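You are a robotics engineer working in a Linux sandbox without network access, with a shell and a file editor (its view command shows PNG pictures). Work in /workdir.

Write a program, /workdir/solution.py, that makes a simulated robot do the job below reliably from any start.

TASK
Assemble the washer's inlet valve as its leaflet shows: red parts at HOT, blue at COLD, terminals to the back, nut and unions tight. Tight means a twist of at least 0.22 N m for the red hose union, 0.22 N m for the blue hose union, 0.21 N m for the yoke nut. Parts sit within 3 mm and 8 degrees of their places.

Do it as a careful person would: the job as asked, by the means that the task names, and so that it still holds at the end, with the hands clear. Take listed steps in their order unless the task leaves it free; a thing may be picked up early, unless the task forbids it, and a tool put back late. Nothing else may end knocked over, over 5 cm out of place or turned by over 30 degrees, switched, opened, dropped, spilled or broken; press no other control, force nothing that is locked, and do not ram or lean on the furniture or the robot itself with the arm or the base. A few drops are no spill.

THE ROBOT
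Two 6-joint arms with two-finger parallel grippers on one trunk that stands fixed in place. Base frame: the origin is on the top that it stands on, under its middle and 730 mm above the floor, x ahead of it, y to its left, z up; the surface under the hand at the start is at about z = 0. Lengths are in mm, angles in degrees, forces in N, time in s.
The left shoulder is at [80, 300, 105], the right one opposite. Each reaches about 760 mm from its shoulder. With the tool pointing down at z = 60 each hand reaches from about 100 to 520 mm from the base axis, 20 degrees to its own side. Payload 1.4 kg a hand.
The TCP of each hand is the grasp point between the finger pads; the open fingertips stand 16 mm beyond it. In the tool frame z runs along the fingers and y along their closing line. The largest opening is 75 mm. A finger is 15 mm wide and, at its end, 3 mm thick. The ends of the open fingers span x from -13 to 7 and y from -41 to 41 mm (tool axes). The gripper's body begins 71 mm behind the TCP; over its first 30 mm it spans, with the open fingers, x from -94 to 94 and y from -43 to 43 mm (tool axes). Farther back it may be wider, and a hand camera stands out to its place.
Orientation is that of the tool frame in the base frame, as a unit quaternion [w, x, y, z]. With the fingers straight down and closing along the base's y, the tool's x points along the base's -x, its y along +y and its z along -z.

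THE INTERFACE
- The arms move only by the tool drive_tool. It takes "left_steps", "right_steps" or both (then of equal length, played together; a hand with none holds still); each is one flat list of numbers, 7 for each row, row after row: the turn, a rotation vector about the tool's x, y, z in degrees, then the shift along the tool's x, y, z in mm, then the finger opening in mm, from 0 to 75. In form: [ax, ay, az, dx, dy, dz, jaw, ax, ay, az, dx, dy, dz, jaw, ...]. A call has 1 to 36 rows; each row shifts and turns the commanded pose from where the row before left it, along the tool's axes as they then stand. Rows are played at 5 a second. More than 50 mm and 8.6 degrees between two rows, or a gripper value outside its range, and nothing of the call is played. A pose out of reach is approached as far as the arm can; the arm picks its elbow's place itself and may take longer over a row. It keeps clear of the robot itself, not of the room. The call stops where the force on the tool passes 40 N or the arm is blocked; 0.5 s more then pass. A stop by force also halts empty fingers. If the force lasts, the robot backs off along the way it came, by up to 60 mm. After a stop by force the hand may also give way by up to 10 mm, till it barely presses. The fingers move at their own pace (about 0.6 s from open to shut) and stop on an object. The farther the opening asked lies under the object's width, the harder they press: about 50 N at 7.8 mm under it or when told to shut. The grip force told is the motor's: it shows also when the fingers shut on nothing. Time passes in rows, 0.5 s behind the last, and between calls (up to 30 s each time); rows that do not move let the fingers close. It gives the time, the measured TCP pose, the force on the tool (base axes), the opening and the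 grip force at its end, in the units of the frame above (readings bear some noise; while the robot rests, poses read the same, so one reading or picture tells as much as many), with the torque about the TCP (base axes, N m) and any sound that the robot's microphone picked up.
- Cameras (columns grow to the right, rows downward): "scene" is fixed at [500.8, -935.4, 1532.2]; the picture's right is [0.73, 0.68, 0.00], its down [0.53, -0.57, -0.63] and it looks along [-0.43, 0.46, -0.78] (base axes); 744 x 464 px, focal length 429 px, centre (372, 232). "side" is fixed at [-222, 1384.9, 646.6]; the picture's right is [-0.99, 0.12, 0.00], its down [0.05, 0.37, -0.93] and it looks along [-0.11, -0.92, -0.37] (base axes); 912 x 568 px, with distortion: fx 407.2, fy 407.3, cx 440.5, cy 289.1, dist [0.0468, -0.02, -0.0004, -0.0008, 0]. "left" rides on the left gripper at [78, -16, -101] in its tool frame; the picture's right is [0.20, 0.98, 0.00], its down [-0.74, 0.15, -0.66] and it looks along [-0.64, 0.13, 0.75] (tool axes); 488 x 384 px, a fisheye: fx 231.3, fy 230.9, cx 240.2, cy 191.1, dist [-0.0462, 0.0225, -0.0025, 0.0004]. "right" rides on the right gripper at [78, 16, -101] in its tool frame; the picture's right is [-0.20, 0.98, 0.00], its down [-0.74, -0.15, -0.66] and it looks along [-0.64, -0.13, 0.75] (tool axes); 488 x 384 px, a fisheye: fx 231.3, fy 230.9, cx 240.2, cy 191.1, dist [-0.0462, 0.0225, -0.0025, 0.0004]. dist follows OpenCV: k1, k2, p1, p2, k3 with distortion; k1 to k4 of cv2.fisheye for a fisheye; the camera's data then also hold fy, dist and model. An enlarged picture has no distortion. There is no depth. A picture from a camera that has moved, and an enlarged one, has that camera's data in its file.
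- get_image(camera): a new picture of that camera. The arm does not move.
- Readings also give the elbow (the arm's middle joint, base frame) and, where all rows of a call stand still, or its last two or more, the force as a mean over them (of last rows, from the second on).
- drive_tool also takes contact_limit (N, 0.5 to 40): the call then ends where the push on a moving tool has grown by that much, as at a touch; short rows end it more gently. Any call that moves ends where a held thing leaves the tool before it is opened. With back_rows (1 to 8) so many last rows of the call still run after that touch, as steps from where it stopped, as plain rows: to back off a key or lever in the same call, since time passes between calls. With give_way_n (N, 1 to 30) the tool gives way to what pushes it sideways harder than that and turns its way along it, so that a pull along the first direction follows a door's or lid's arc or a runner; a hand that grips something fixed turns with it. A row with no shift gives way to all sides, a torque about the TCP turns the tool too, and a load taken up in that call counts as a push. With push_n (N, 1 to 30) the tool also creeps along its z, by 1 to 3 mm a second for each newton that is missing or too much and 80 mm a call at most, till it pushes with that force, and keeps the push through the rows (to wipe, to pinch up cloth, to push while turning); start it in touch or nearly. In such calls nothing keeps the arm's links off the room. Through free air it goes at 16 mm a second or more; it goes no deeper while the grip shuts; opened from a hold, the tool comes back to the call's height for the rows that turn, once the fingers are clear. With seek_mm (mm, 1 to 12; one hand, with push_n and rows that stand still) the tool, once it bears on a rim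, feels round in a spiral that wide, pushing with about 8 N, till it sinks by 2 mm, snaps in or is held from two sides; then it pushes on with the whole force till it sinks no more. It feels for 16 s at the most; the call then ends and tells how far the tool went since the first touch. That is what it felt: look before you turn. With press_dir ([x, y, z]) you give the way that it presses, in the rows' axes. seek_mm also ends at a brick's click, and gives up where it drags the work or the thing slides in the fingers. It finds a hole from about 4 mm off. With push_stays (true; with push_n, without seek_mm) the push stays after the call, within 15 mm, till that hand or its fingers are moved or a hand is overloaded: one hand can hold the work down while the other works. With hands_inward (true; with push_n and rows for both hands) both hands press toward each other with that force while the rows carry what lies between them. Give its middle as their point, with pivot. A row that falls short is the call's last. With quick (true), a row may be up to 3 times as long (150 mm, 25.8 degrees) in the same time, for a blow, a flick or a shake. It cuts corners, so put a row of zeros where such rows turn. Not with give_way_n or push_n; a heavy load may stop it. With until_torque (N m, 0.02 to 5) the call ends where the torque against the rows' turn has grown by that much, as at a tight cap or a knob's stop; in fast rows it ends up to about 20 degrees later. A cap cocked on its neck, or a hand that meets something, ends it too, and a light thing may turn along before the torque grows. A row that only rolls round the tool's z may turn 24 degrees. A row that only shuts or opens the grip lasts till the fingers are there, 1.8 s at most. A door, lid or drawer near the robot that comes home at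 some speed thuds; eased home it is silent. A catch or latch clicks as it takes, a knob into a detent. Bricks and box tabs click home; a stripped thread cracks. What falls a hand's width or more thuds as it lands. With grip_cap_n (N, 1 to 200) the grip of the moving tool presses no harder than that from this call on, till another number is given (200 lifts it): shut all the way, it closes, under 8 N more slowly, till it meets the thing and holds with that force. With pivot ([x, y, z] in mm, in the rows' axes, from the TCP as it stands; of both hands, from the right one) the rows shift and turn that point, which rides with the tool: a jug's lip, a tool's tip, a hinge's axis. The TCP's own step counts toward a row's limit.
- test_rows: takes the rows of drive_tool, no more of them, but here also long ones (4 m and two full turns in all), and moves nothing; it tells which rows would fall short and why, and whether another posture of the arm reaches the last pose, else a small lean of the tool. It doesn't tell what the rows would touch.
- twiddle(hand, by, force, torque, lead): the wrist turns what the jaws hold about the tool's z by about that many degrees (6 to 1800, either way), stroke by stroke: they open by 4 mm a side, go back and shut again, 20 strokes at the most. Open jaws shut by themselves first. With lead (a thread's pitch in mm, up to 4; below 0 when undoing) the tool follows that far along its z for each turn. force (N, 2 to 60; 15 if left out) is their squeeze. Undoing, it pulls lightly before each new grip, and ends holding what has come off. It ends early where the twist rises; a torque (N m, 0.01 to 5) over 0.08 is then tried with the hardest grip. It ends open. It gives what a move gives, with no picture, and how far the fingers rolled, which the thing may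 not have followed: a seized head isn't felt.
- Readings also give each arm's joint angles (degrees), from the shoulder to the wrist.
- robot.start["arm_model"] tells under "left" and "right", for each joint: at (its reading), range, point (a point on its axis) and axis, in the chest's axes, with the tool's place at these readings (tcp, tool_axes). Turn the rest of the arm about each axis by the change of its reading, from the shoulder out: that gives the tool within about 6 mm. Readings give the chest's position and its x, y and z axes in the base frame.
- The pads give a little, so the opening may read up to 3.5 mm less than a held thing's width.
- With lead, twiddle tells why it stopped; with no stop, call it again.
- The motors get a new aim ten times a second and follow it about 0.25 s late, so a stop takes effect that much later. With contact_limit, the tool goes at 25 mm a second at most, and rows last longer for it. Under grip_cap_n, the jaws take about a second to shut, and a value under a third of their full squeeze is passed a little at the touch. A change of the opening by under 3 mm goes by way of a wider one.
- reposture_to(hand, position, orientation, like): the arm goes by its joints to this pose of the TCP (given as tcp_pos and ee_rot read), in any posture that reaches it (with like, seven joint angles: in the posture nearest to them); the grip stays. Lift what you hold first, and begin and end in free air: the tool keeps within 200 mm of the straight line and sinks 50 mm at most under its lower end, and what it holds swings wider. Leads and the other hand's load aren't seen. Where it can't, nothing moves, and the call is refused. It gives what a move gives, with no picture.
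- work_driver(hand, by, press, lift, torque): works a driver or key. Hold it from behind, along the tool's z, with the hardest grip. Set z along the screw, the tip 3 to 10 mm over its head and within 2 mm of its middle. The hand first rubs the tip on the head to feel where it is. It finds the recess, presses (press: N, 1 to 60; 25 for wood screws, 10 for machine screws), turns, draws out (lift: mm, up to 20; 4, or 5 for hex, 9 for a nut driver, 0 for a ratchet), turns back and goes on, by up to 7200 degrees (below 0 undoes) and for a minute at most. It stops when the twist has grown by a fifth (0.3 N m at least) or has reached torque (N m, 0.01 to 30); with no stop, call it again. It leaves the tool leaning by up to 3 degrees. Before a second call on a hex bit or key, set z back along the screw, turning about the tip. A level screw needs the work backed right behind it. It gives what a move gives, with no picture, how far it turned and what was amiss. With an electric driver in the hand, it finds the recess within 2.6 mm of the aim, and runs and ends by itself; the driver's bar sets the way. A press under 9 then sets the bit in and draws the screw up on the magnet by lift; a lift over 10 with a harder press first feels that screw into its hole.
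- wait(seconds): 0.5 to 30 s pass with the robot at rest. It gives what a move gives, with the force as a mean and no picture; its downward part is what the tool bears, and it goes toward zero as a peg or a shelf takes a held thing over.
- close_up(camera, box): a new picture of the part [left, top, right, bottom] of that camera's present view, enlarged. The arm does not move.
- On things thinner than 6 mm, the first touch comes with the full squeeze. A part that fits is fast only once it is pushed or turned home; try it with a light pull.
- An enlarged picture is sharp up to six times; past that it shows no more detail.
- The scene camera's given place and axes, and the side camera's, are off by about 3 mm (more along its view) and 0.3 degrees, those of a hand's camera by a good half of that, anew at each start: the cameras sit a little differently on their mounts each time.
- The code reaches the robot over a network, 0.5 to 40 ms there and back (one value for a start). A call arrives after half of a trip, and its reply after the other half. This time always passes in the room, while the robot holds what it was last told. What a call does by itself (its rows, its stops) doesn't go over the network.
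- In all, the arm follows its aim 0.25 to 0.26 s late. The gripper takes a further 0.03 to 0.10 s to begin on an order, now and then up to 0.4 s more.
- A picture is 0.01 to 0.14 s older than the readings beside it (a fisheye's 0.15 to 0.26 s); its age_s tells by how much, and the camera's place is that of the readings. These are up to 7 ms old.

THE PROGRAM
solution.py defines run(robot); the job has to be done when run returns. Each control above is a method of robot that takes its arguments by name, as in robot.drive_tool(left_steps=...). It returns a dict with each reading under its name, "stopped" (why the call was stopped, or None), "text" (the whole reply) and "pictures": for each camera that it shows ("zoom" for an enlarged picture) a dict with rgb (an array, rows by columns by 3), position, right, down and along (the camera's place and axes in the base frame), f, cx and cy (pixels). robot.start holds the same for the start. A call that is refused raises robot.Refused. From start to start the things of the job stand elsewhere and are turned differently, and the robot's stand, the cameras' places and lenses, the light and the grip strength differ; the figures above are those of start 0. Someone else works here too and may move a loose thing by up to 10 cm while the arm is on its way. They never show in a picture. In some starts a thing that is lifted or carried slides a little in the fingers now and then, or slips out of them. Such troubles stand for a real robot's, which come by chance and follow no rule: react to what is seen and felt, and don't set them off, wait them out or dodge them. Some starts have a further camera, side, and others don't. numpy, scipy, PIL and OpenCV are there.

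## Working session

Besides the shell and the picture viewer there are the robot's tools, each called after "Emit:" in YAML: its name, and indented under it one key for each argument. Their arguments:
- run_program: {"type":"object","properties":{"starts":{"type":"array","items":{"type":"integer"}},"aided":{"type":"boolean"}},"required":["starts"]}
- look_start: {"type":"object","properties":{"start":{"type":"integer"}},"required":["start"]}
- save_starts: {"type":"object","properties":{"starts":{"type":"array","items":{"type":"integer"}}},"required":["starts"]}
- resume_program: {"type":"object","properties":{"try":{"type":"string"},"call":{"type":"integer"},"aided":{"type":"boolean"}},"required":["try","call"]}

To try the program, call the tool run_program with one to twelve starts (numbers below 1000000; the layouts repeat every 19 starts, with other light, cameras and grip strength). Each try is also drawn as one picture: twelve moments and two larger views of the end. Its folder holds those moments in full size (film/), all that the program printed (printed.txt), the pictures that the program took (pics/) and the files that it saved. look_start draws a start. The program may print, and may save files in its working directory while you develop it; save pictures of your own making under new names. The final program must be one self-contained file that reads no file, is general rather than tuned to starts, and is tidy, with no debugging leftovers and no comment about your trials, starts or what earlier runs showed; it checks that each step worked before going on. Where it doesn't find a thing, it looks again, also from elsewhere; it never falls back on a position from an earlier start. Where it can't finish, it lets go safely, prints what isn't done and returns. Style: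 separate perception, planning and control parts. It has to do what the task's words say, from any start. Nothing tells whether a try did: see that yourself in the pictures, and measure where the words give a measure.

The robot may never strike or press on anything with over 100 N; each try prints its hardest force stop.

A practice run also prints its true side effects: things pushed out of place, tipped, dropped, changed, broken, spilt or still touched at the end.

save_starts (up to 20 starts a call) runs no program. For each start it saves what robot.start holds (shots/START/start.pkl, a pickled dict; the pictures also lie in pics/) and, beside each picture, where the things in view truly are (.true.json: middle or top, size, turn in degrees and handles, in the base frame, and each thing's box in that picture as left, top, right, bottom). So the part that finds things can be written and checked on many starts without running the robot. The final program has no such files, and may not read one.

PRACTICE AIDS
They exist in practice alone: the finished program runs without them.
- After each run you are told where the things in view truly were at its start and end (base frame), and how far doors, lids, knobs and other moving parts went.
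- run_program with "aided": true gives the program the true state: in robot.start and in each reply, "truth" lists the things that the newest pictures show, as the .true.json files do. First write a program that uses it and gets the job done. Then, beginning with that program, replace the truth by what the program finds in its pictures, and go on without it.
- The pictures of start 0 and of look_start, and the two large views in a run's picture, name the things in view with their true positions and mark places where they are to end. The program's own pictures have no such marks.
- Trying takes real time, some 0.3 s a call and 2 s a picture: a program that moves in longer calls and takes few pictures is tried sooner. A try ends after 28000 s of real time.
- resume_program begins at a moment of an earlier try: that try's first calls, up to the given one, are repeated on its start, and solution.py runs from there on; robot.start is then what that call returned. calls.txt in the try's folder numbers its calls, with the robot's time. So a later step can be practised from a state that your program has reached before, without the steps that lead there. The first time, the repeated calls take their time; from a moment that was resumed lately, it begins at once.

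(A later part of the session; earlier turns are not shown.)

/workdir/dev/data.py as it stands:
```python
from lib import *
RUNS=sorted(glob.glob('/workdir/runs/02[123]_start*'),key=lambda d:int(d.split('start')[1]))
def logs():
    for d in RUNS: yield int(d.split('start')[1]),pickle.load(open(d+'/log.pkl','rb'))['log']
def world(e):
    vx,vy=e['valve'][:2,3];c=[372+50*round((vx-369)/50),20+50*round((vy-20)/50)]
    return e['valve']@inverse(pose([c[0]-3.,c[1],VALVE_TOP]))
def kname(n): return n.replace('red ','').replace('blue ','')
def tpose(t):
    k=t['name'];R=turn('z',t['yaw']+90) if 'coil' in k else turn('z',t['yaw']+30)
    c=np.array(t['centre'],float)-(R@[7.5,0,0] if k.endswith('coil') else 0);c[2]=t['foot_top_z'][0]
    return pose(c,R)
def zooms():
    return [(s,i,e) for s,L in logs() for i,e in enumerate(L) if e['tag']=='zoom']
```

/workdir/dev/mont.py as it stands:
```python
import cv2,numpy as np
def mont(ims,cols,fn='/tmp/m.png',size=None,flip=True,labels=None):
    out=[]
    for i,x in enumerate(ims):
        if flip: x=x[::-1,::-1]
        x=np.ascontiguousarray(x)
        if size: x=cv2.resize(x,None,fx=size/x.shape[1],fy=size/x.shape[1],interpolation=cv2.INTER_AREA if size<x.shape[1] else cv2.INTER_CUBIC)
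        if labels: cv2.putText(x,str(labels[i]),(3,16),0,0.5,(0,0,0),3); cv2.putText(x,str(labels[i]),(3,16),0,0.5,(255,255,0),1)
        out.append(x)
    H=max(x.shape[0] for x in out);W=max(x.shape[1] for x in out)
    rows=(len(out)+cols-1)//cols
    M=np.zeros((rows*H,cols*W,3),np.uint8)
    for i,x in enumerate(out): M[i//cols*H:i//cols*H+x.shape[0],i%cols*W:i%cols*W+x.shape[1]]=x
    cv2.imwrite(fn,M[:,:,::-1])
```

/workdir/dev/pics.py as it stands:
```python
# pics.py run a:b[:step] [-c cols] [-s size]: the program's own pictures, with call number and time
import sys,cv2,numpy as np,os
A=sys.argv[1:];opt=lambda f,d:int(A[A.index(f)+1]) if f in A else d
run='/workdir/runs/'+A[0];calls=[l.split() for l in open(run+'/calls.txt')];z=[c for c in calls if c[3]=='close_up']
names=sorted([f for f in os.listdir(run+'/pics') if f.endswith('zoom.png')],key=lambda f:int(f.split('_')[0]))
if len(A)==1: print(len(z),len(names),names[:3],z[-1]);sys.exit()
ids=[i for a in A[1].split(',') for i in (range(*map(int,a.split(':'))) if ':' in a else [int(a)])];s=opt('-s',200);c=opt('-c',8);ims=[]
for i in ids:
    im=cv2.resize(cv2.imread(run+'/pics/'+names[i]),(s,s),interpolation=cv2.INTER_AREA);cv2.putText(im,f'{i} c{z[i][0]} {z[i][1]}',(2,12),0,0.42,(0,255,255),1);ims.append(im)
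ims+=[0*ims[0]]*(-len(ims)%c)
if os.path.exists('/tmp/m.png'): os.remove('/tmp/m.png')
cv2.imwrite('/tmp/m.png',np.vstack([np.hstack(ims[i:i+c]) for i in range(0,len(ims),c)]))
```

View /tmp/m.png

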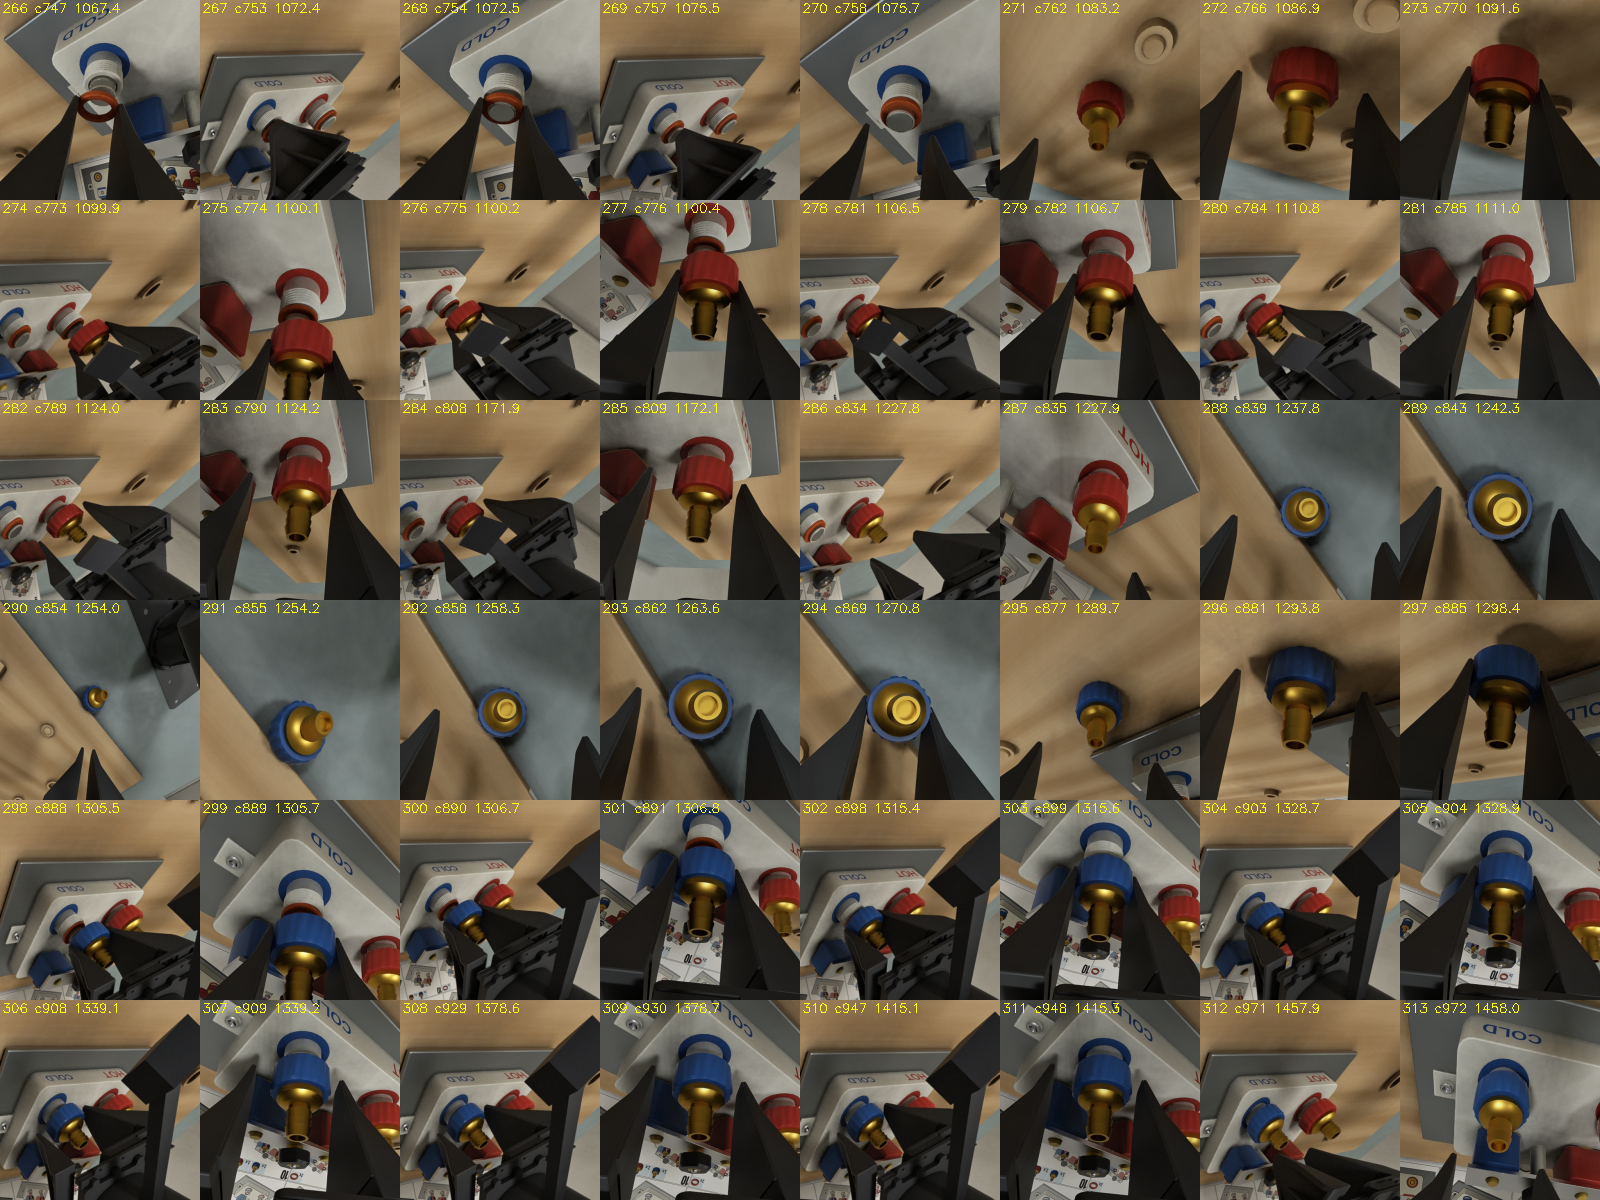

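```bash
cd /workdir; sed -n 836,872p runs/040_start204/calls.txt | tr '\n' ';'; echo; python3 dev/pics.py 040_start204 190:238 -c 8 -s 200
```

```text
836 1232.3 s drive_tool;837 1233.3 s drive_tool;838 1237.8 s drive_tool;839 1237.8 s close_up;840 1239.5 s drive_tool;841 1240.8 s drive_tool;842 1242.3 s drive_tool;843 1242.3 s close_up;844 1243.9 s drive_tool;845 1244.9 s drive_tool;846 1245.8 s drive_tool;847 1246.7 s drive_tool;848 1247.6 s drive_tool;849 1248.4 s drive_tool;850 1250.1 s drive_tool;851 1251.5 s drive_tool;852 1252.4 s drive_tool;853 1253.9 s drive_tool;854 1254.0 s close_up;855 1254.2 s close_up;856 1256.8 s drive_tool;857 1258.3 s drive_tool;858 1258.3 s close_up;859 1260.8 s drive_tool;860 1262.1 s drive_tool;861 1263.6 s drive_tool;862 1263.6 s close_up;863 1265.0 s drive_tool;864 1265.9 s drive_tool;865 1266.8 s drive_tool;866 1267.7 s drive_tool;867 1269.6 s drive_tool;868 1270.8 s drive_tool;869 1270.8 s close_up;870 1278.6 s drive_tool;871 1280.0 s drive_tool;872 1281.6 s drive_tool;
```

View /tmp/m.png

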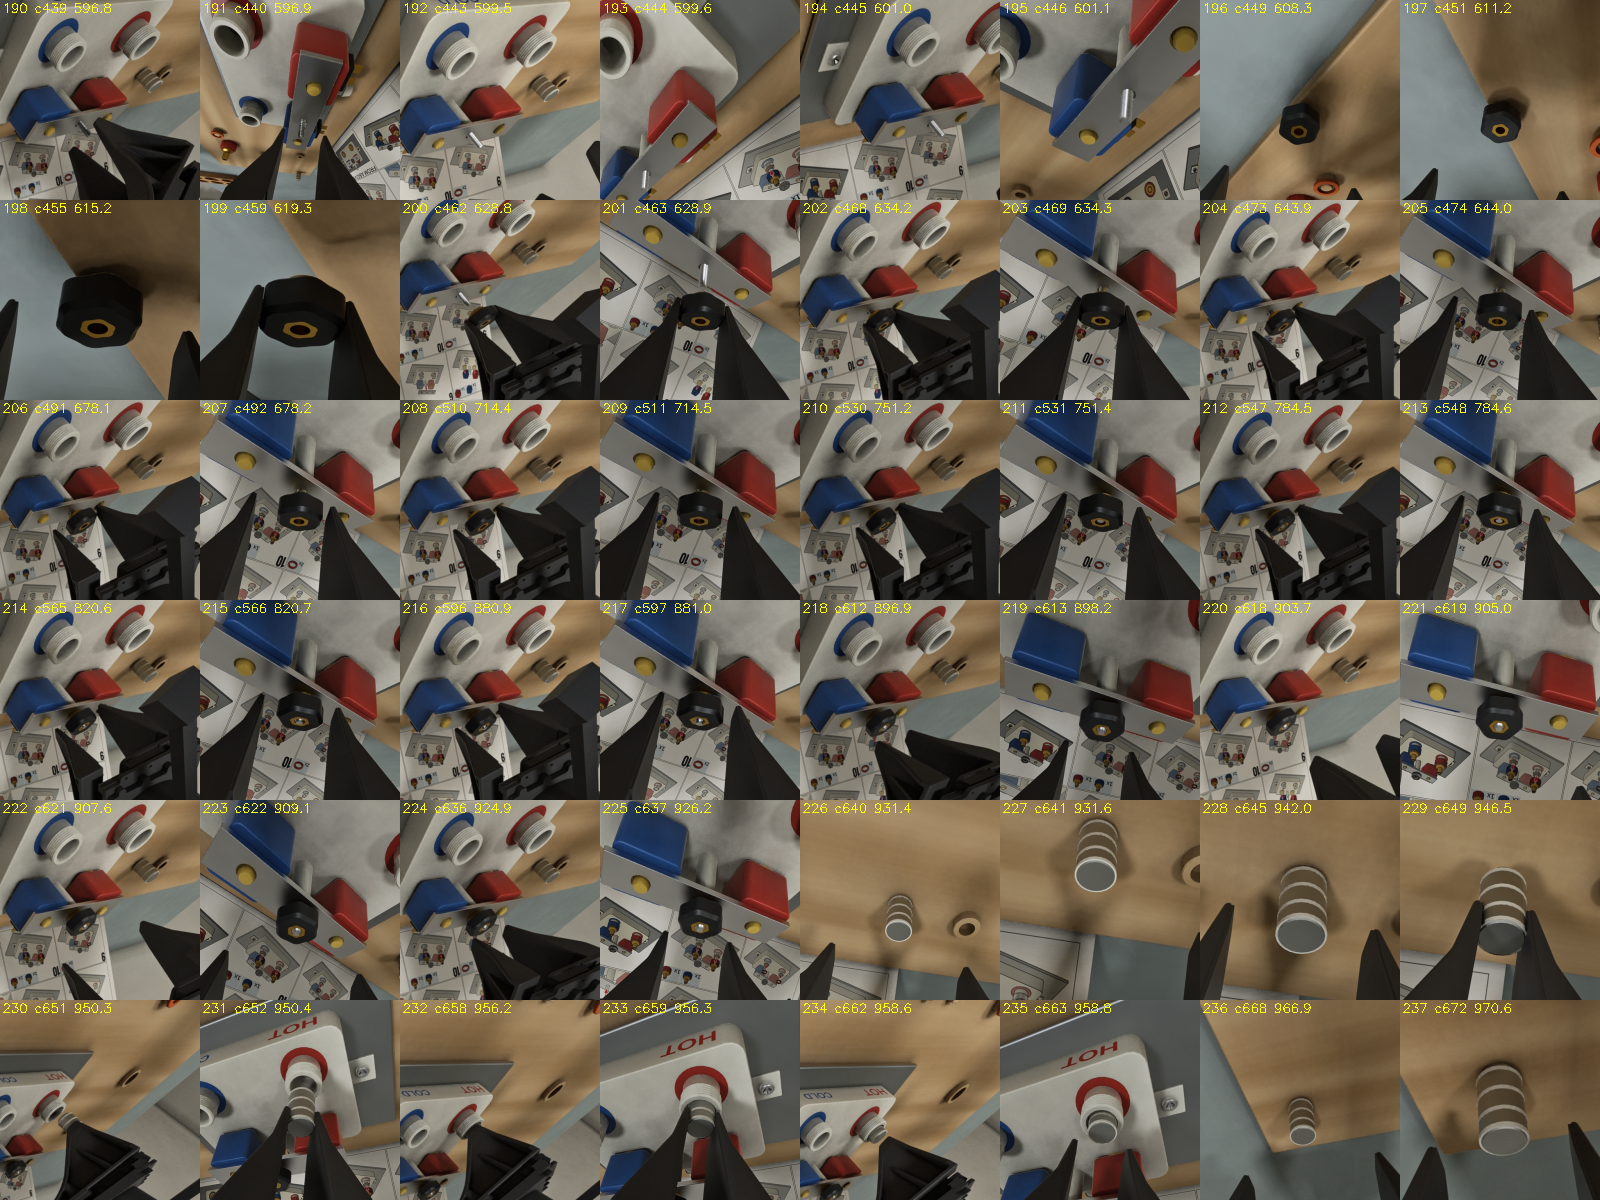

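```bash
cd /workdir; python3 dev/pics.py 040_start197 330:650:5 -c 8 -s 200
```

```text
(no output)
```

View /tmp/m.png

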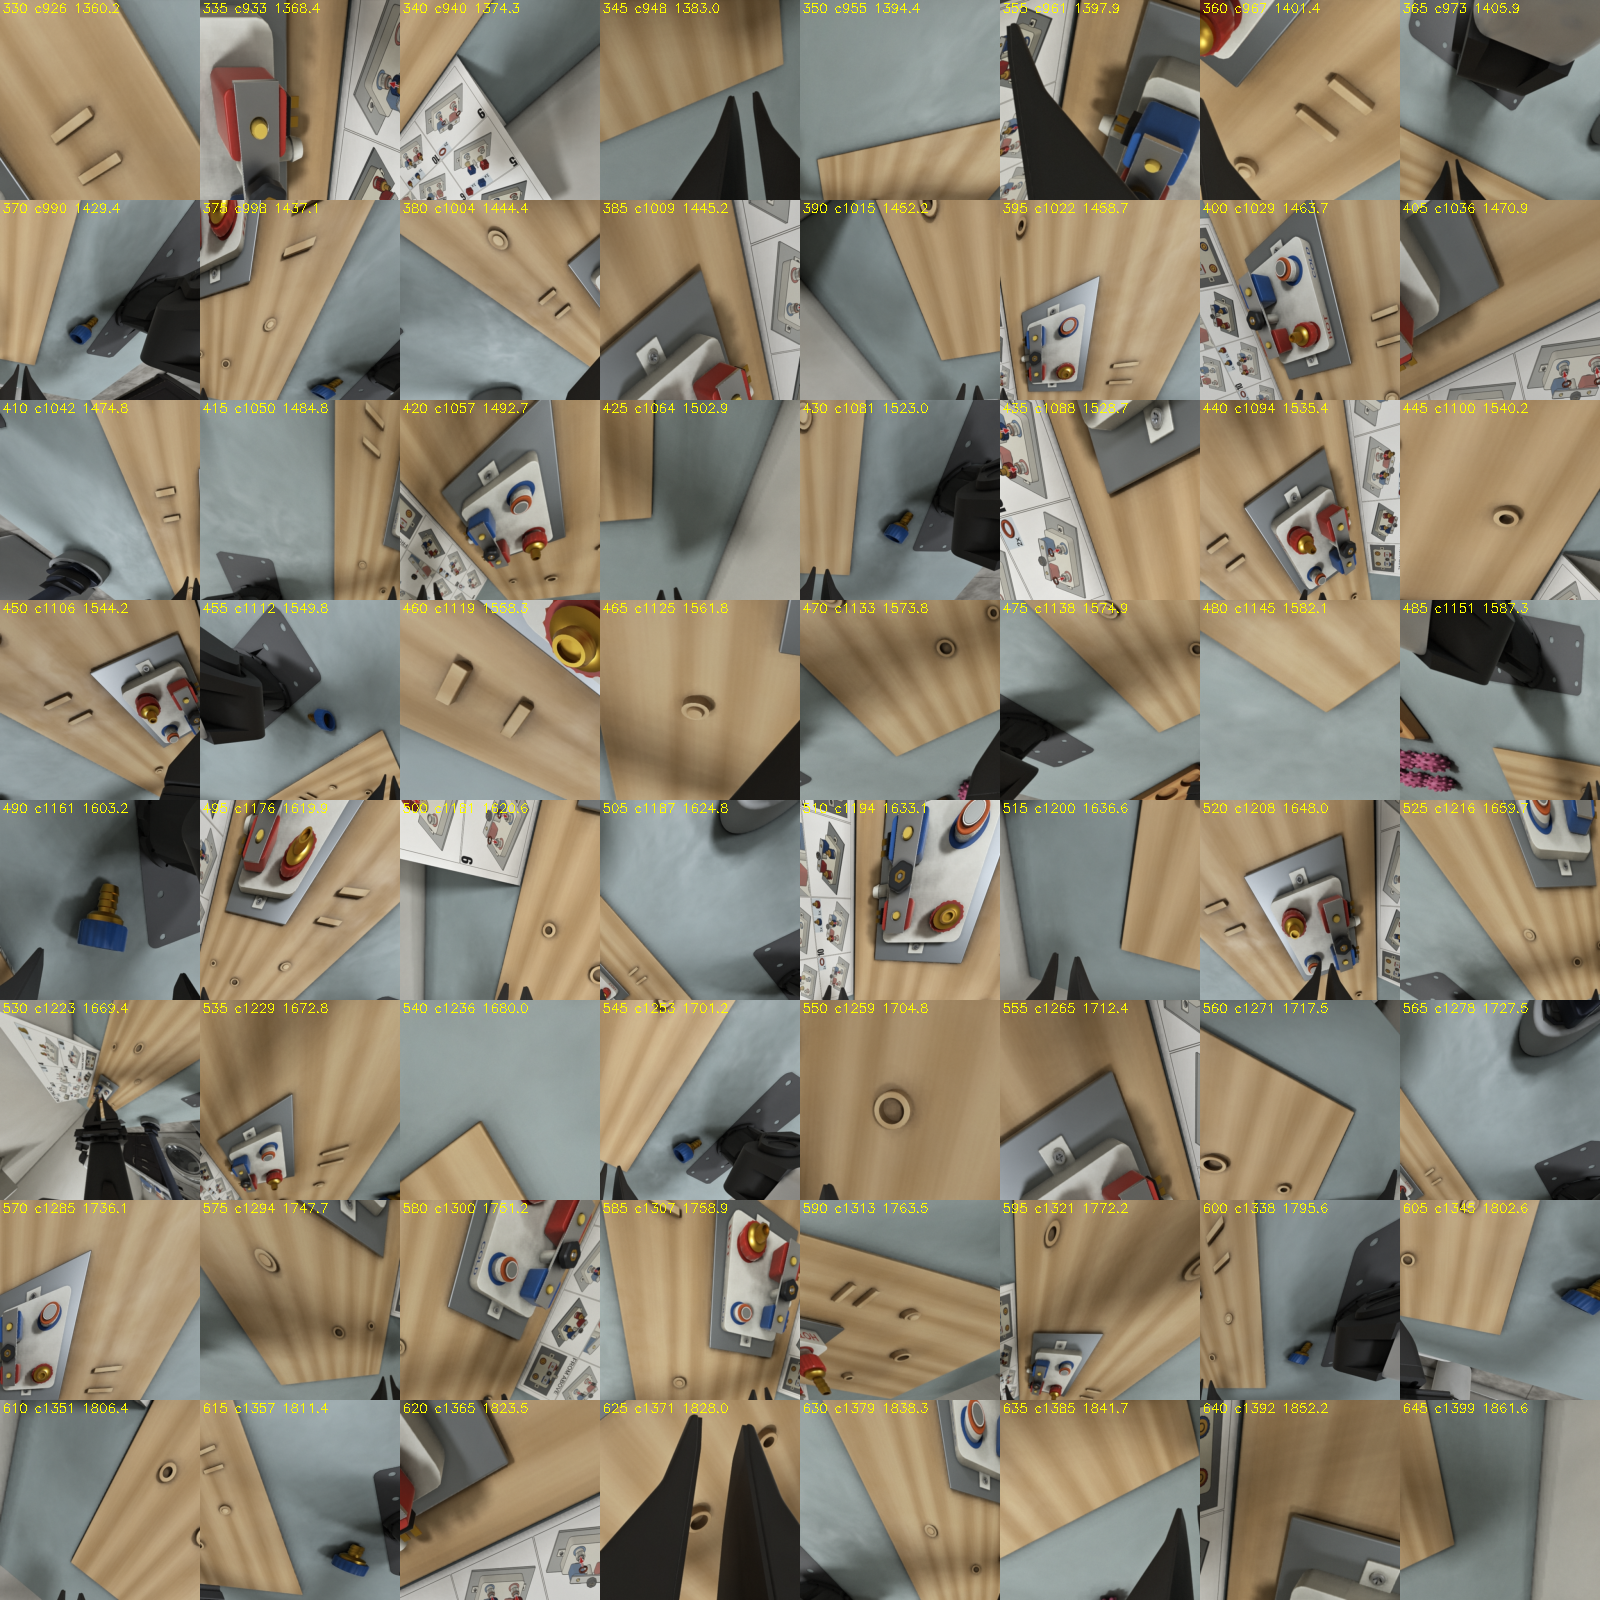

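```bash
cd /workdir; grep -ln test_rows dev/*.py old/* 2>/dev/null; grep -rh -i "would fall short\|fall short\|falls short" runs/*/printed.txt runs/*/out.txt 2>/dev/null | cut -c1-400 | sed 's/[0-9.-]\+/N/g' | sort | uniq -c | sort -rn | head -20; cat dev/w16.py; cat dev/lib.py
```

```text
dev/w17.py
dev/x8.py
      1 {'stopped': None, 'text': "left hand would fall short: row N (row N: the arm would meet the robot's body; short by N mm and N degrees; no clear posture reaches the last pose from here; it does with the tool turned by [N, N, N] degrees about the base axes)", 'left hand would fall short': "row N (row N: the arm would meet the robot's body; short by N mm and N degrees; no clear postu
from feas import *
def from_log(name,i=-1):
    e=load_log(name)['log'][i];b=Bench(e['valve']);b.board=e['board'];b.place_leaflet(e['leaflet'] if 'leaflet' in e else b.board@BEHIND_BOARD,7)
    for n,T,s in e['things']:
        t=Thing(KN[n],T,.7);t.step=None if s is None else STEPS[s];b.things.append(t)
    return b
if __name__=='__main__':
  for name,s in (('027_start7',7),('027_start15',15)):
    b=from_log(name,100);st=Station(Kin(s));st.bench=b
    for p in b.things:
        if tilt(p.pose)>8:
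            step=[x for x in STEPS if x.kind is p.kind][0]
            print(s,p.kind.name,p.middle.round(),round(tilt(p.pose)),'axis heading',round(heading(p.pose[:3,2])),chain(st,b,p,step))
            if s==7 and 'union' in p.kind.name:
                arm=st.arms[0];rel=Relief(b.shapes(without=p));tools=(p.pose@spin(SPINS)@p.kind.grips[:,None]).reshape(-1,4,4)
                tools=tools[(180-tilt(tools)<60)&(np.abs(tools[:,2,1])<.5)];q=arm.readings_for(tools);ok=joint_room(q)>2;tools,q=tools[ok],q[ok]
                c=hand_clearance(rel,1,tools,43,-.5);f=freedom(1,q);f2=freedom(1,arm.readings_for(backed_off(tools,40)))
                for i in np.argsort(-np.minimum(f,f2)+100*(c<1))[:12]: print('   ',q[i].round(),round(180-tilt(tools[i])),c[i],f[i].round(1),f2[i].round(1),joint_room(q[i]).round())
def station_at(name,s,i):
    e=load_log(name)['log'][i];k=Kin(s);st=Station(k);st.bench=from_log(name,i)
    for arm in st.arms:
        q,tool,w=(e['q'],e['tool'],e['opening']) if arm.side==e['side'] else e['other']
        T=forward(arm.side,q);k.r[arm.name+'_tcp_pos']=T[:3,3];k.r[arm.name+'_ee_rot']=np.roll(Rotation.from_matrix(T[:3,:3]).as_quat(),1);k.r[arm.name+'_gripper_width']=w
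        arm.reading=k.r;arm.jaw=w;arm.correction=tool@inverse(arm.tool)
    return st
import sys,pickle,os,time,glob,json
for f in sorted(glob.glob('/workdir/src/*.py')): exec(compile(open(f).read(),f,'exec'))
from mont import *
np.set_printoptions(precision=2,suppress=True,linewidth=170)
def load_start(s): return pickle.load(open(f'/workdir/shots/{s%19}/start.pkl','rb'))
class FakeRobot:
    def __init__(s,n): s.start=load_start(n)
def overlay(view,items,scale=1,col=(0,255,0)):
    im=cv2.resize(view.rgb,None,fx=scale,fy=scale,interpolation=cv2.INTER_CUBIC)
    for shape,T in items:
        for u in view.outline(shape,T,3/scale/view.scale(T[:3,3]))[1]:
            x,y=np.round((u+.5)*scale-.5).astype(int); im[y,x]=col
    return im
def truth(s):
    out={}
    for f in glob.glob(f'/workdir/shots/{s%19}/pics/*.true.json'):
        for t in json.load(open(f))['things']: out[(t['name'],tuple(t['centre']))]=t
    return list(out.values())
def load_log(name):
    d=(glob.glob(f'/workdir/runs/{name}')+glob.glob(f'/workdir/runs/{name}*'))[0];D=pickle.load(open(d+'/log.pkl','rb'))
    F=sorted(glob.glob(d+'/pics/*_zoom.png'),key=lambda f:int(os.path.basename(f).split('_')[0]))
    for i,e in enumerate(D['log']): e['file']=F[e.get('zoom',i)]
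    return D
def view_of(e,tool=None):
    d=dict(e['data']);d['rgb']=cv2.imdecode(d['rgb'],1) if 'rgb' in d else np.ascontiguousarray(cv2.imread(e['file'])[...,::-1])
    tool=e['tool'] if tool is None else tool
    if 'aimed' not in e:
        L=Lens([231.,231.],[240.,191.],[-0.0462,0.0225,-0.0025,0.0004]);point,width=e['args'];local=apply(inverse(e['tool']@e['mount']),point)
        half=np.clip(L.f[0]*np.arctan(width/2/norm(local)),41,150);aside=L.project(local)-L.centre
        middle=np.clip(L.centre+unit(aside)*min(norm(aside),265-1.2*half),half,np.array([488,384])-half);e['aimed']=L.rays(middle),1.22*half/231
    return View.enlarged(d,tool@e['mount'],[(fingers(e['opening'],0.5),tool),(PALM,tool)],*e['aimed'])
def recalibrate(D):
    class F: pass
    cal=Calibration();S=D['sightings'];cal.sightings=list(S[:-1]);cal.valve=D['valve']
    side,q,seen,w=S[-1];f=F();f.pose=cal.tool(side,q)@seen;f.information=w.T@w*4
    cal.learn(side,q,f);return cal
def ortho(views,V,z,xs,ys,res=1.0):
    X,Y=np.meshgrid(np.arange(*xs,res),np.arange(*ys,res),indexing='ij')
    P=apply(V,np.stack([X.ravel(),Y.ravel(),0*X.ravel()],1));P[:,2]=z
    best=np.zeros(len(P));out=np.zeros((len(P),3),np.uint8)
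    for v in views:
        ok=v.shows(P);d=v.eye-P;q=ok*v.lens.f[0]/norm(d)*unit(d)[:,2]**4
        uv=np.float32(v.project(P)).reshape(*X.shape,2);im=cv2.remap(v.rgb,uv[...,0],uv[...,1],cv2.INTER_LINEAR).reshape(-1,3)
        m=q>best;out[m]=im[m];best[m]=q[m]
    im=out.reshape(*X.shape,3)[::-1,::-1].copy()
    for x in range(int(np.ceil(xs[0]/50))*50,xs[1],50):
        r=int((xs[1]-x)/res)-1;im[r,::6]=(0,255,0);cv2.putText(im,str(x),(2,r),0,.45,(255,255,0),1)
    for y in range(int(np.ceil(ys[0]/50))*50,ys[1],50):
        c=int((ys[1]-y)/res)-1;im[::6,c]=(0,255,0);cv2.putText(im,str(y),(c,12),0,.45,(255,255,0),1)
    return im
```

```bash
cd /workdir; awk '/== hose union at COLD/{p=1} p' runs/039_start26/out.txt | grep -v "recognise.*None" | cut -c1-260 | head -70
```

```text
== hose union at COLD call 852 t 1221.7 real 1992 cpu 175 pics 271 MB 358
   plan left staging at [130. 364.  25.] tilt 113 lean 120 stroke 0 [ 31. -13. 141.  64. -14. -33.] [-73.  27.  93.  48. -18.  46.]
    recognise 271 [120. 346.  16.] ('blue hose union', array([124.8, 361.3,  24.7]), 113, 0.59) 0.2s
hose union at COLD: there is no way to take it
    recognise 273 [138. 354.  22.] ('blue hose union', array([125.2, 360.7,  25.1]), 112, 0.52) 0.7s
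   survey done; missing [] 16 call 862 t 1238.8 real 2010 cpu 179 pics 274 MB 358
   survey done; missing [] 16 call 866 t 1244.2 real 2017 cpu 181 pics 276 MB 358
   survey done; missing [] 16 call 928 t 1307.2 real 2105 cpu 196 pics 321 MB 358
   survey done; missing [] 16 call 928 t 1307.2 real 2105 cpu 196 pics 321 MB 358
== hose union at COLD call 928 t 1307.2 real 2105 cpu 196 pics 321 MB 358
   plan left staging at [125. 361.  25.] tilt 112 lean 120 stroke 0 [ 30. -11. 141.  65. -15. -36.] [-72.  40.  72.  66. -23.  13.]
    recognise 321 [114. 343.  17.] ('blue hose union', array([124. , 360.6,  24.5]), 112, 0.6) 0.2s
hose union at COLD: there is no way to take it
    recognise 323 [138. 353.  22.] ('blue hose union', array([125.3, 361. ,  25.6]), 112, 0.52) 0.4s
   survey done; missing [] 16 call 938 t 1323.8 real 2120 cpu 200 pics 324 MB 358
   survey done; missing [] 16 call 944 t 1331.6 real 2130 cpu 202 pics 327 MB 358
   survey done; missing [] 16 call 1024 t 1399.1 real 2236 cpu 221 pics 390 MB 358
   survey done; missing [] 16 call 1024 t 1399.1 real 2236 cpu 221 pics 390 MB 358
== hose union at COLD call 1024 t 1399.1 real 2236 cpu 221 pics 390 MB 358
   plan left staging at [125. 361.  26.] tilt 112 lean 115 stroke 0 [ 22. -10. 141.  67. -21. -48.] [-74.  34.  83.  56. -29.  10.]
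    recognise 390 [114. 343.  17.] ('blue hose union', array([124.7, 360.5,  26.4]), 112, 0.6) 0.2s
   plan left staging at [125. 360.  26.] tilt 112 lean 115 stroke 0 [ 21. -10. 141.  68. -21. -48.] [-74.  33.  84.  55. -29.  11.]
    fit pick blue hose union [391] 0.6 [-0.6   0.18 -0.77 -0.13 -0.23  0.17]
      [1033] drive_tool left hand out of reach, approached as far as the arm can: row 1 (row 1: the arm would meet the robot's body; short by 4.0 mm and 0.0 degrees)
     line pick [ 2.38 -1.02  3.74  0.21  0.28  0.03] F [-0.5 -0.8  0.4] M [-0.05  0.   -0.02] w 63.8 ff 0.2
      [1034] drive_tool left hand out of reach, approached as far as the arm can: row 1 (row 1: the arm would meet the robot's body; short by 5.0 mm and 0.0 degrees)
     line pick [ 2.38 -1.11  3.74  0.21  0.28  0.03] F [ 0.8 -1.7  1.1] M [-0.05  0.03  0.05] w 63.8 ff 0.1
      [1035] drive_tool left hand out of reach, approached as far as the arm can: row 1 (row 1: the arm would meet the robot's body; short by 5.0 mm and 0.0 degrees)
     line pick [ 2.28 -1.12  3.74  0.21  0.28  0.03] F [ 0.  -0.7  0.3] M [-0.02  0.    0.01] w 63.8 ff 0.1
      [1036] drive_tool left hand out of reach, approached as far as the arm can: row 1 (row 1: the arm would meet the robot's body; short by 5.0 mm and 0.0 degrees)
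     line pick [ 2.28 -1.12  3.64  0.21  0.28  0.03] F [ 0.4 -0.5  0.9] M [-0.04  0.02  0.02] w 63.8 ff 0.0
      [1037] drive_tool left hand out of reach, approached as far as the arm can: row 1 (row 1: the arm would meet the robot's body; short by 4.0 mm and 0.0 degrees)
     line pick [ 2.44 -0.94  3.16  0.26 -0.06 -0.18] F [ 2.   0.2 -0.1] M [-0.03 -0.04  0.05] w 63.8 ff 0.0
     shut F [ 1.  -0.2  0. ] M [ 0.03 -0.02  0.01] w 34.7 ff 27.3
      [1041] stopped: touch
     line set_down [ 1.23  0.21  9.33  0.07 -0.58 -0.24] F [-1.4  1.7 -0.4] M [ 0.02 -0.04  0.02] w 34.7 ff 26.8
     press  [ 0.55 -0.2  -0.85] F [-2.1  4.2  1.2] M [-0.01 -0.04  0.01] w 34.7 ff 27.4
   plan left staging at [260. -45.  37.] tilt 112 lean 65 stroke 60 [-52.   5. 128.   4.  28.  36.] [-75.  33.  93.  58. -35.  77.]
    recognise 392 [261. -24.  29.] ('blue hose union', array([259.9, -46. ,  36. ]), 113, 0.68) 0.2s
   plan left staging at [260. -46.  36.] tilt 113 lean 70 stroke 60 [-53.   6. 124.  10.  25.  37.] [-75.  33.  93.  58. -35.  77.]
    fit pick blue hose union [393] 0.74 [-0.86  0.15  0.22  0.17 -0.41  0.21]
     line pick [ 0.11  0.26 -0.72  0.31 -0.44  0.18] F [ 1.5 -1.9  0.7] M [0.02 0.04 0.  ] w 63.8 ff 0.0
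     shut F [0.2 0.7 0.2] M [-0.03  0.01  0.  ] w 34.4 ff 26.3
    fit check_load blue hose union [394] 0.73 [ 0.08 -0.18 -0.37  1.68  0.13  0.65]
     line set_down [ 3.89  1.55  6.02  0.78 -2.02 -0.38] F [-1.3  1.   4.5] M [0.06 0.05 0.04] w 34.4 ff 25.9
     press  [ 0.11 -0.01 -0.01] F [-1.2  1.3  4.7] M [0.09 0.02 0.02] w 34.4 ff 25.9
   plan right final at [292.  -1.  22.] tilt 0 lean 15 stroke 120 [53. 21. 97. 45.  1. -7.] [ 41.  32.  72.  65.  -8. -49.]
    recognise 395 [292.  -1.  45.] ('blue hose union', array([289.4,  -2.8,  13.3]), 0, 0.79) 0.3s
   plan right final at [289.  -3.  13.] tilt 0 lean 10 stroke 120 [53. 25. 93. 50.  2. -7.] [ 43.  36.  66.  72.  -6. -63.]
    fit pick blue hose union [396] 0.77 [-1.35  1.31 -0.03 -0.07  0.14  2.19]
     line pick [ 0.55  0.01 -1.23 -0.27  0.03 -0.36] F [0.6 0.5 1.4] M [ 0.03  0.02 -0.02] w 64.1 ff 0.2
     line pick [ 0.15  0.01 -1.17 -0.04  0.28 -0.08] F [1.3 1.4 0.8] M [-0.01 -0.03 -0.01] w 64.1 ff 0.0
     shut F [0.1 0.1 0.5] M [0.01 0.02 0.  ] w 34.2 ff 28.6
    fit check_load blue hose union [397] 0.75 [-0.16 -0.34  0.59 -0.09 -0.03 -0.06]
    anchor left 398 [ 1.39  1.37  0.58  0.24 -0.18  0.39] 
    anchor right 399 [-1.16 -0.61 -0.59 -0.54 -0.01  0.13] 
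    fit check_base hose washer [399, 398] 0.8 [ 0.22 -0.04 -0.15 -1.55 -0.43 -0.24]
    anchor left 400 [-0.14  0.36  0.22 -0.01 -0.1   0.1 ] 
    anchor right 401 [-0.49 -0.35  0.73 -0.13 -0.14  0.17] 
    fit insert blue hose union [401, 400] 0.68 [ 0.01  0.06 -0.26 -0.34 -0.1   0.11]
    gauge 28.0 [-1.14 -0.27] 1.3
     line insert [-0.47 -0.46  1.98  0.02  0.07 -0.22] F [2.  3.3 0.6] M [-0.07  0.01 -0.02] w 34.2 ff 28.6
     line insert [-0.66  0.2  -0.64 -0.07  0.13  0.16] F [2.7 3.  0.5] M [-0.07 -0.01 -0.02] w 34.2 ff 29.0
     line insert [-0.26 -0.12  0.17 -0.07  0.14 -0.16] F [2.7 3.1 1.2] M [-0.03  0.01 -0.04] w 34.2 ff 28.8
      [1083] stopped: touch
     line insert [-0.34 -0.66 11.13  0.36 -0.62  0.06] F [-0.1  0.7  1.9] M [-0.02  0.04  0.01] w 34.2 ff 28.5
     press  [-0.1  -0.01 -0.38] F [-0.5 -0.8  4.8] M [-0.03  0.03 -0.04] w 34.2 ff 28.4
    anchor left 402 [ 0.15 -0.51 -0.21 -0.01  0.09  0.  ] 
    anchor right 403 [ 0.8   0.66  0.81  0.04 -0.07  0.07] 
    fit insert blue hose union [403, 402] 0.66 [ 0.01  0.02  0.02 -0.27 -0.06 -0.13]
```

```bash
cd /workdir; cat dev/x8.py | head -40; cat dev/w17.py | head -40; cat dev/feas.py
```

```text
CASES={'blue hose union': [([31.57, 8.41, 132.41, 72.89, -8.62, -43.54], [27.94, 6.45, 125.24, 82.42, -6.6, -46.59], 43, 1.0, 3.5), ([28.54, 4.6, 134.04, 71.85, -10.56, -45.55], [24.96, 3.15, 126.4, 81.47, -8.73, -48.68], 43, 1.0, 3.8), ([25.26, 0.93, 135.66, 70.95, -12.65, -47.79], [21.74, -0.03, 127.6, 80.62, -11.0, -50.98], 43, 0.9, 3.5), ([38.87, 7.6, 133.22, 70.63, -1.29, -26.06], [36.61, 3.54, 127.36, 80.57, -0.11, -27.99], 43, 0.5, 1.6), ([34.81, -2.39, 137.24, 67.8, -4.14, -29.29], [32.42, -5.46, 130.26, 77.99, -3.22, -31.5], 43, 0.5, 0.7), ([36.96, 2.62, 135.23, 69.15, -2.64, -27.58], [34.63, -0.97, 128.79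, 79.24, -1.58, -29.66], 43, 0.5, 1.5), ([21.7, -2.57, 137.28, 70.21, -14.89, -50.29], [18.28, -3.03, 128.85, 79.89, -13.43, -53.49], 43, -0.6, 2.9), ([45.25, 16.0, 130.32, 72.39, 6.3, -8.11], [45.25, 10.27, 126.27, 82.16, 6.3, -8.12], 43, -2.1, -2.4), ([17.83, -5.84, 138.86, 69.66, -17.3, -53.1], [14.56, -5.82, 130.1, 79.31, -16.01, -56.25], 43, -2.6, 2.1), ([13.61, -8.83, 140.41, 69.34, -19.86, -56.27], [10.54, -8.37, 131.39, 78.91, -18.74, -59.31], 43, -4.5, 1.2), ([9.02, -11.45, 141.92, 69.26, -22.56, -59.88], [6.22, -10.61, 132.69, 78.72, -21.59, -62.72], 43, -6.4, -0.2), ([48.5, 16.13, 130.71, 72.22, 11.81, 7.47], [50.86, 10.54, 126.84, 82.04, 10.32, 9.34], 43, -6.7, -6.2), ([4.04, -13.62, 143.37, 69.46, -25.36, -63.99], [1.6, -12.48, 133.98, 78.78, -24.53, -66.52], 43, -8.0, -1.8), ([-1.32, -15.21, 144.74, 69.97, -28.21, -68.65], [-3.3, -13.91, 135.27, 79.13, -27.53, -70.75], 43, -9.5, -3.4)], 'strainer': [([3.38, 13.02, 127.59, 67.09, -7.28, 1.55], [2.49, 7.78, 123.34, 76.69, -6.86, 0.75], 24, 4.9, 3.6)], 'plunger guide': [([-36.12, 2.38, 131.17, 62.15, 6.29, -18.9], [-36.09, -1.86, 125.41, 72.15, 6.28, -18.87], 29.7, 14.7, 15.4), ([-46.3, 3.59, 129.28, 64.58, -5.64, -34.51], [-48.4, 0.87, 122.46, 74.3, -5.0, -36.53], 29.7, 18.4, 13.7), ([-35.11, 7.5, 128.36, 64.79, 7.54, -17.36], [-35.08, 2.99, 123.13, 74.53, 7.53, -17.33], 29.7, 15.9, 13.5), ([-37.33, -2.82, 134.01, 59.61, 4.86, -20.54], [-37.31, -6.77, 127.75, 69.82, 4.85, -20.51], 29.7, 13.4, 14.9), ([-48.6, -0.68, 131.78, 62.47, -7.95, -36.27], [-50.76, -3.06, 124.54, 72.37, -7.44, -38.39], 29.7, 14.4, 12.7), ([-38.77, -8.1, 136.87, 57.2, 3.22, -22.29], [-38.75, -11.75, 130.15, 67.57, 3.22, -22.27], 29.7, 11.9, 14.3), ([-44.22, 7.91, 126.81, 66.8, -3.52, -32.87], [-46.27, 4.85, 120.44, 76.32, -2.77, -34.79],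 29.7, 18.6, 11.7), ([-34.22, 12.63, 125.47, 67.55, 8.63, -15.86], [-34.18, 7.87, 120.8, 77.0, 8.62, -15.82], 29.7, 17.0, 11.0), ([-40.47, -13.44, 139.73, 54.96, 1.33, -24.18], [-40.46, -16.77, 132.58, 65.44, 1.33, -24.17], 29.7, 10.7, 13.1), ([-42.35, 12.24, 124.39, 69.09, -1.58, -31.34], [-44.35, 8.86, 118.5, 78.4, -0.72, -33.14], 29.7, 18.2, 9.6), ([-42.51, -18.83, 142.58, 52.93, -0.86, -26.24], [-42.51, -21.81, 135.03, 63.45, -0.86, -26.24], 29.7, 8.7, 8.3), ([-51.17, -4.89, 134.29, 60.49, -10.49, -38.17], [-53.38, -6.92, 126.68, 70.54, -10.11, -40.39], 29.7, 9.9, 8.2), ([-44.95, -24.24, 145.38, 51.14, -3.43, -28.5], [-44.97, -26.84, 137.47, 61.64, -3.43, -28.52], 29.7, 3.5, 3.1), ([-54.02, -8.99, 136.8, 58.68, -13.29, -40.25], [-56.27, -10.67, 128.84, 68.84, -13.02, -42.55], 29.7, 4.6, 2.9), ([-27.11, 6.29, 130.99, 62.72, 17.71, -2.58], [-24.53, 1.57, 126.19, 72.99, 16.81, -0.05], 29.7, 5.1, 2.5), ([-57.19, -12.94, 139.28, 57.06, -16.36, -42.54], [-59.47, -14.26, 131.01, 67.32, -16.21, -44.91], 29.7, -0.3, -2.0), ([-60.7, -16.68, 141.71, 55.67, -19.74, -45.07], [-63.0, -17.64, 133.17, 66.0, -19.69, -47.51], 29.7, -4.7, -6.3), ([-64.59, -20.12, 144.08, 54.54, -23.43, -47.9], [-66.87, -20.75, 135.31, 64.93, -23.47, -50.39], 29.7, -8.6, -10.2), ([-68.86, -23.17, 146.36, 53.71, -27.45, -51.09], [-71.08, -23.5, 137.41, 64.14, -27.55, -53.59], 29.7, -11.9, -13.5), ([-73.5, -25.71, 148.53, 53.21, -31.76, -54.71], [-75.62, -25.8, 139.45, 63.7, -31.89, -57.2], 29.7, -14.6, -16.3), ([-78.48, -27.59, 150.57, 53.08, -36.34, -58.87], [-80.44, -27.55, 141.41, 63.64, -36.45, -61.28], 29.7, -16.7, -18.4), ([-83.74, -28.66, 152.45, 53.36, -41.08, -63.67], [-85.47, -28.64, 143.28, 64.02, -41.14, -65.94], 29.7, -18.2, -19.8)]}
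def run(robot):
    st = Station(robot); arm = st.arms[0]
    for nm, cases in CASES.items():
        print(nm)
        for q, q2, w, f, f2 in cases:
            q, q2 = np.array(q), np.array(q2); res = []
            for inward in (0, 4, 8, 12):
                T = forward(1, q); T = shifted(T, inward * unit(arm_base(1) + [0, 0, 40] - T[:3, 3]))
                path = np.concatenate([forward(1, np.linspace(arm.q, q2, 8)), T[None]]); steps = inverse(path[:-1]) @ path[1:]
                r = robot.test_rows(left_steps=np.c_[rotation_vector(steps[:, :3, :3]), steps[:, :3, 3], np.full(len(steps), w + 6)].round(3).ravel().tolist())
                res.append('ok' if 'every row' in r['text'] else r['text'][28:38])
            if res[0] == 'ok': print('  ', q.round(), f, f2, res)
    print({k: v for k, v in r.items() if k != 'pictures'})
from w16 import *
out={}
for name,s,nm in (('027_start7',7,'blue hose union'),('027_start15',15,'strainer'),('027_start7',7,'plunger guide')):
    b=from_log(name,100);st=Station(Kin(s));st.bench=b;L=load_log(name)['log']
    p=[p for p in b.things if tilt(p.pose)>8 and p.kind.name==nm][0];arm=st.arms[0]
    e=min((e for e in L if e['side']==1),key=lambda e:norm(e['tool'][:3,3]-p.middle));print(e['q'].round(),e['tool'][:3,3].round(),difference(e['tool'],forward(1,e['q'])))
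    arm.correction=e['tool']@inverse(arm.tool_at(e['q']))
    rel=Relief(b.shapes(without=p));tools=(p.pose@spin(SPINS)@p.kind.grips[:,None]).reshape(-1,4,4)
    tools=tools[(180-tilt(tools)<50)&(np.abs(tools[:,2,1])<.5)];q=arm.readings_for(tools);ok=joint_room(q)>2;tools,q=tools[ok],q[ok]
    w=p.kind.holds[0].width+7;c=hand_clearance(rel,1,tools,w,-.5);tools,q,c=tools[c>.5],q[c>.5],c[c>.5];f=freedom(1,q);q2=arm.readings_for(backed_off(tools,40));f2=freedom(1,q2)
    o=np.argsort(-np.minimum(f,f2));print(nm,len(o))
    for i in o[:8]: print('   ',q[i].round(),round(180-tilt(tools[i])),c[i],f[i].round(1),f2[i].round(1),joint_room(q[i]).round())
    out[nm]=[(q[i].round(2).tolist(),q2[i].round(2).tolist(),w,float(f[i].round(1)),float(f2[i].round(1))) for i in o[:50]]
open('/workdir/dev/x8.py','w').write('CASES='+repr(out)+'''
def run(robot):
    st = Station(robot); arm = st.arms[0]
    for nm, cases in CASES.items():
        print(nm)
        for q, q2, w, f, f2 in cases:
            q, q2 = np.array(q), np.array(q2); res = []
            for inward in (0, 4, 8, 12):
                T = forward(1, q); T = shifted(T, inward * unit(arm_base(1) + [0, 0, 40] - T[:3, 3]))
                path = np.concatenate([forward(1, np.linspace(arm.q, q2, 8)), T[None]]); steps = inverse(path[:-1]) @ path[1:]
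                r = robot.test_rows(left_steps=np.c_[rotation_vector(steps[:, :3, :3]), steps[:, :3, 3], np.full(len(steps), w + 6)].round(3).ravel().tolist())
                res.append('ok' if 'every row' in r['text'] else r['text'][28:38])
            if res[0] == 'ok': print('  ', q.round(), f, f2, res)
    print({k: v for k, v in r.items() if k != 'pictures'})
''')
# offline planning check: every part of some layouts, lying ones in many headings
from lib import *
from sim import Kin
from data import tpose
KN={k.name:k for k in KINDS}
def bench_of(s):
    tr=truth(s);y=[t for t in tr if t['name']=='coil yoke'][0]['centre']
    b=Bench(pose([y[0]+140,y[1]-75.5,48.]));b.place_leaflet(b.board@BEHIND_BOARD@pose([0,{11:40,12:21,6:18,4:14}.get(s,3),0]),7)
    for t in tr:
        if t['name'] in KN:
            k=KN[t['name']]
            if t['tilt']>5:
                T=grounded(k,pose(R=turn('x',t['tilt'])));T=shifted(T,(np.array(t['centre'])-apply(T,k.shape.middle))*[1,1,0])
            else: T=tpose(t) if k is not YOKE else pose([*t['centre'][:2],20.],turn('z',t['yaw']+90))
            b.things.append(Thing(k,T,.8))
    return b
def chain(st,b,part,step):
    out=[];T0=part.pose
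    for _ in range(4):
        P=TransferPlanner(st.arms,b,part,step,0,None);tr=P.best()
        if tr is None: out.append('NONE');break
        end=tr.goal
        out.append(f"{tr.arm.name[0]}{180-tilt(part.pose@tr.grip):.0f}>{180-tilt(end@tr.grip):.0f}"+('F' if tr.final else f't{tilt(end):.0f}'))
        if tr.final: break
        part.pose=end if tilt(end)>part.kind.tipping+15 else pose([*end[:2,3],12],upright(end)[:3,:3])
    part.pose=T0;return ' '.join(out)
if __name__=='__main__':
  for s in map(int,sys.argv[2:]):
    st=Station(Kin(s));b=st.bench=bench_of(s);t0=time.time()
    for step in STEPS:
        c=b.candidates(step.kind)
        if not c:
            part=Thing(step.kind,b.seat(step),1);b.things.append(part)
        else:
            part=min(c,key=lambda p:-p.middle[1]*step.seat[1,3])
            if tilt(part.pose)>5:
                T0=part.pose;m=part.middle;r=[]
                for a in range(0,360,int(sys.argv[1])):
                    T=pose(m)@spin(a)@pose(-m)@T0;part.pose=T
                    if tilt(T)>80 or apply(T,part.kind.cloud)[:,2].min()>-1 and (apply(T,part.kind.cloud)[:,2]>=b.ground.height(apply(T,part.kind.cloud))-3).all(): r.append(chain(st,b,part,step))
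                print(s,step.name,m.round(),round(tilt(T0)),r,flush=True)
            else:
                r=chain(st,b,part,step)
                if ' ' in r or 'NONE' in r: print(s,step.name,part.middle.round(),r,flush=True)
        part.pose,part.step=b.seat(step),step
```

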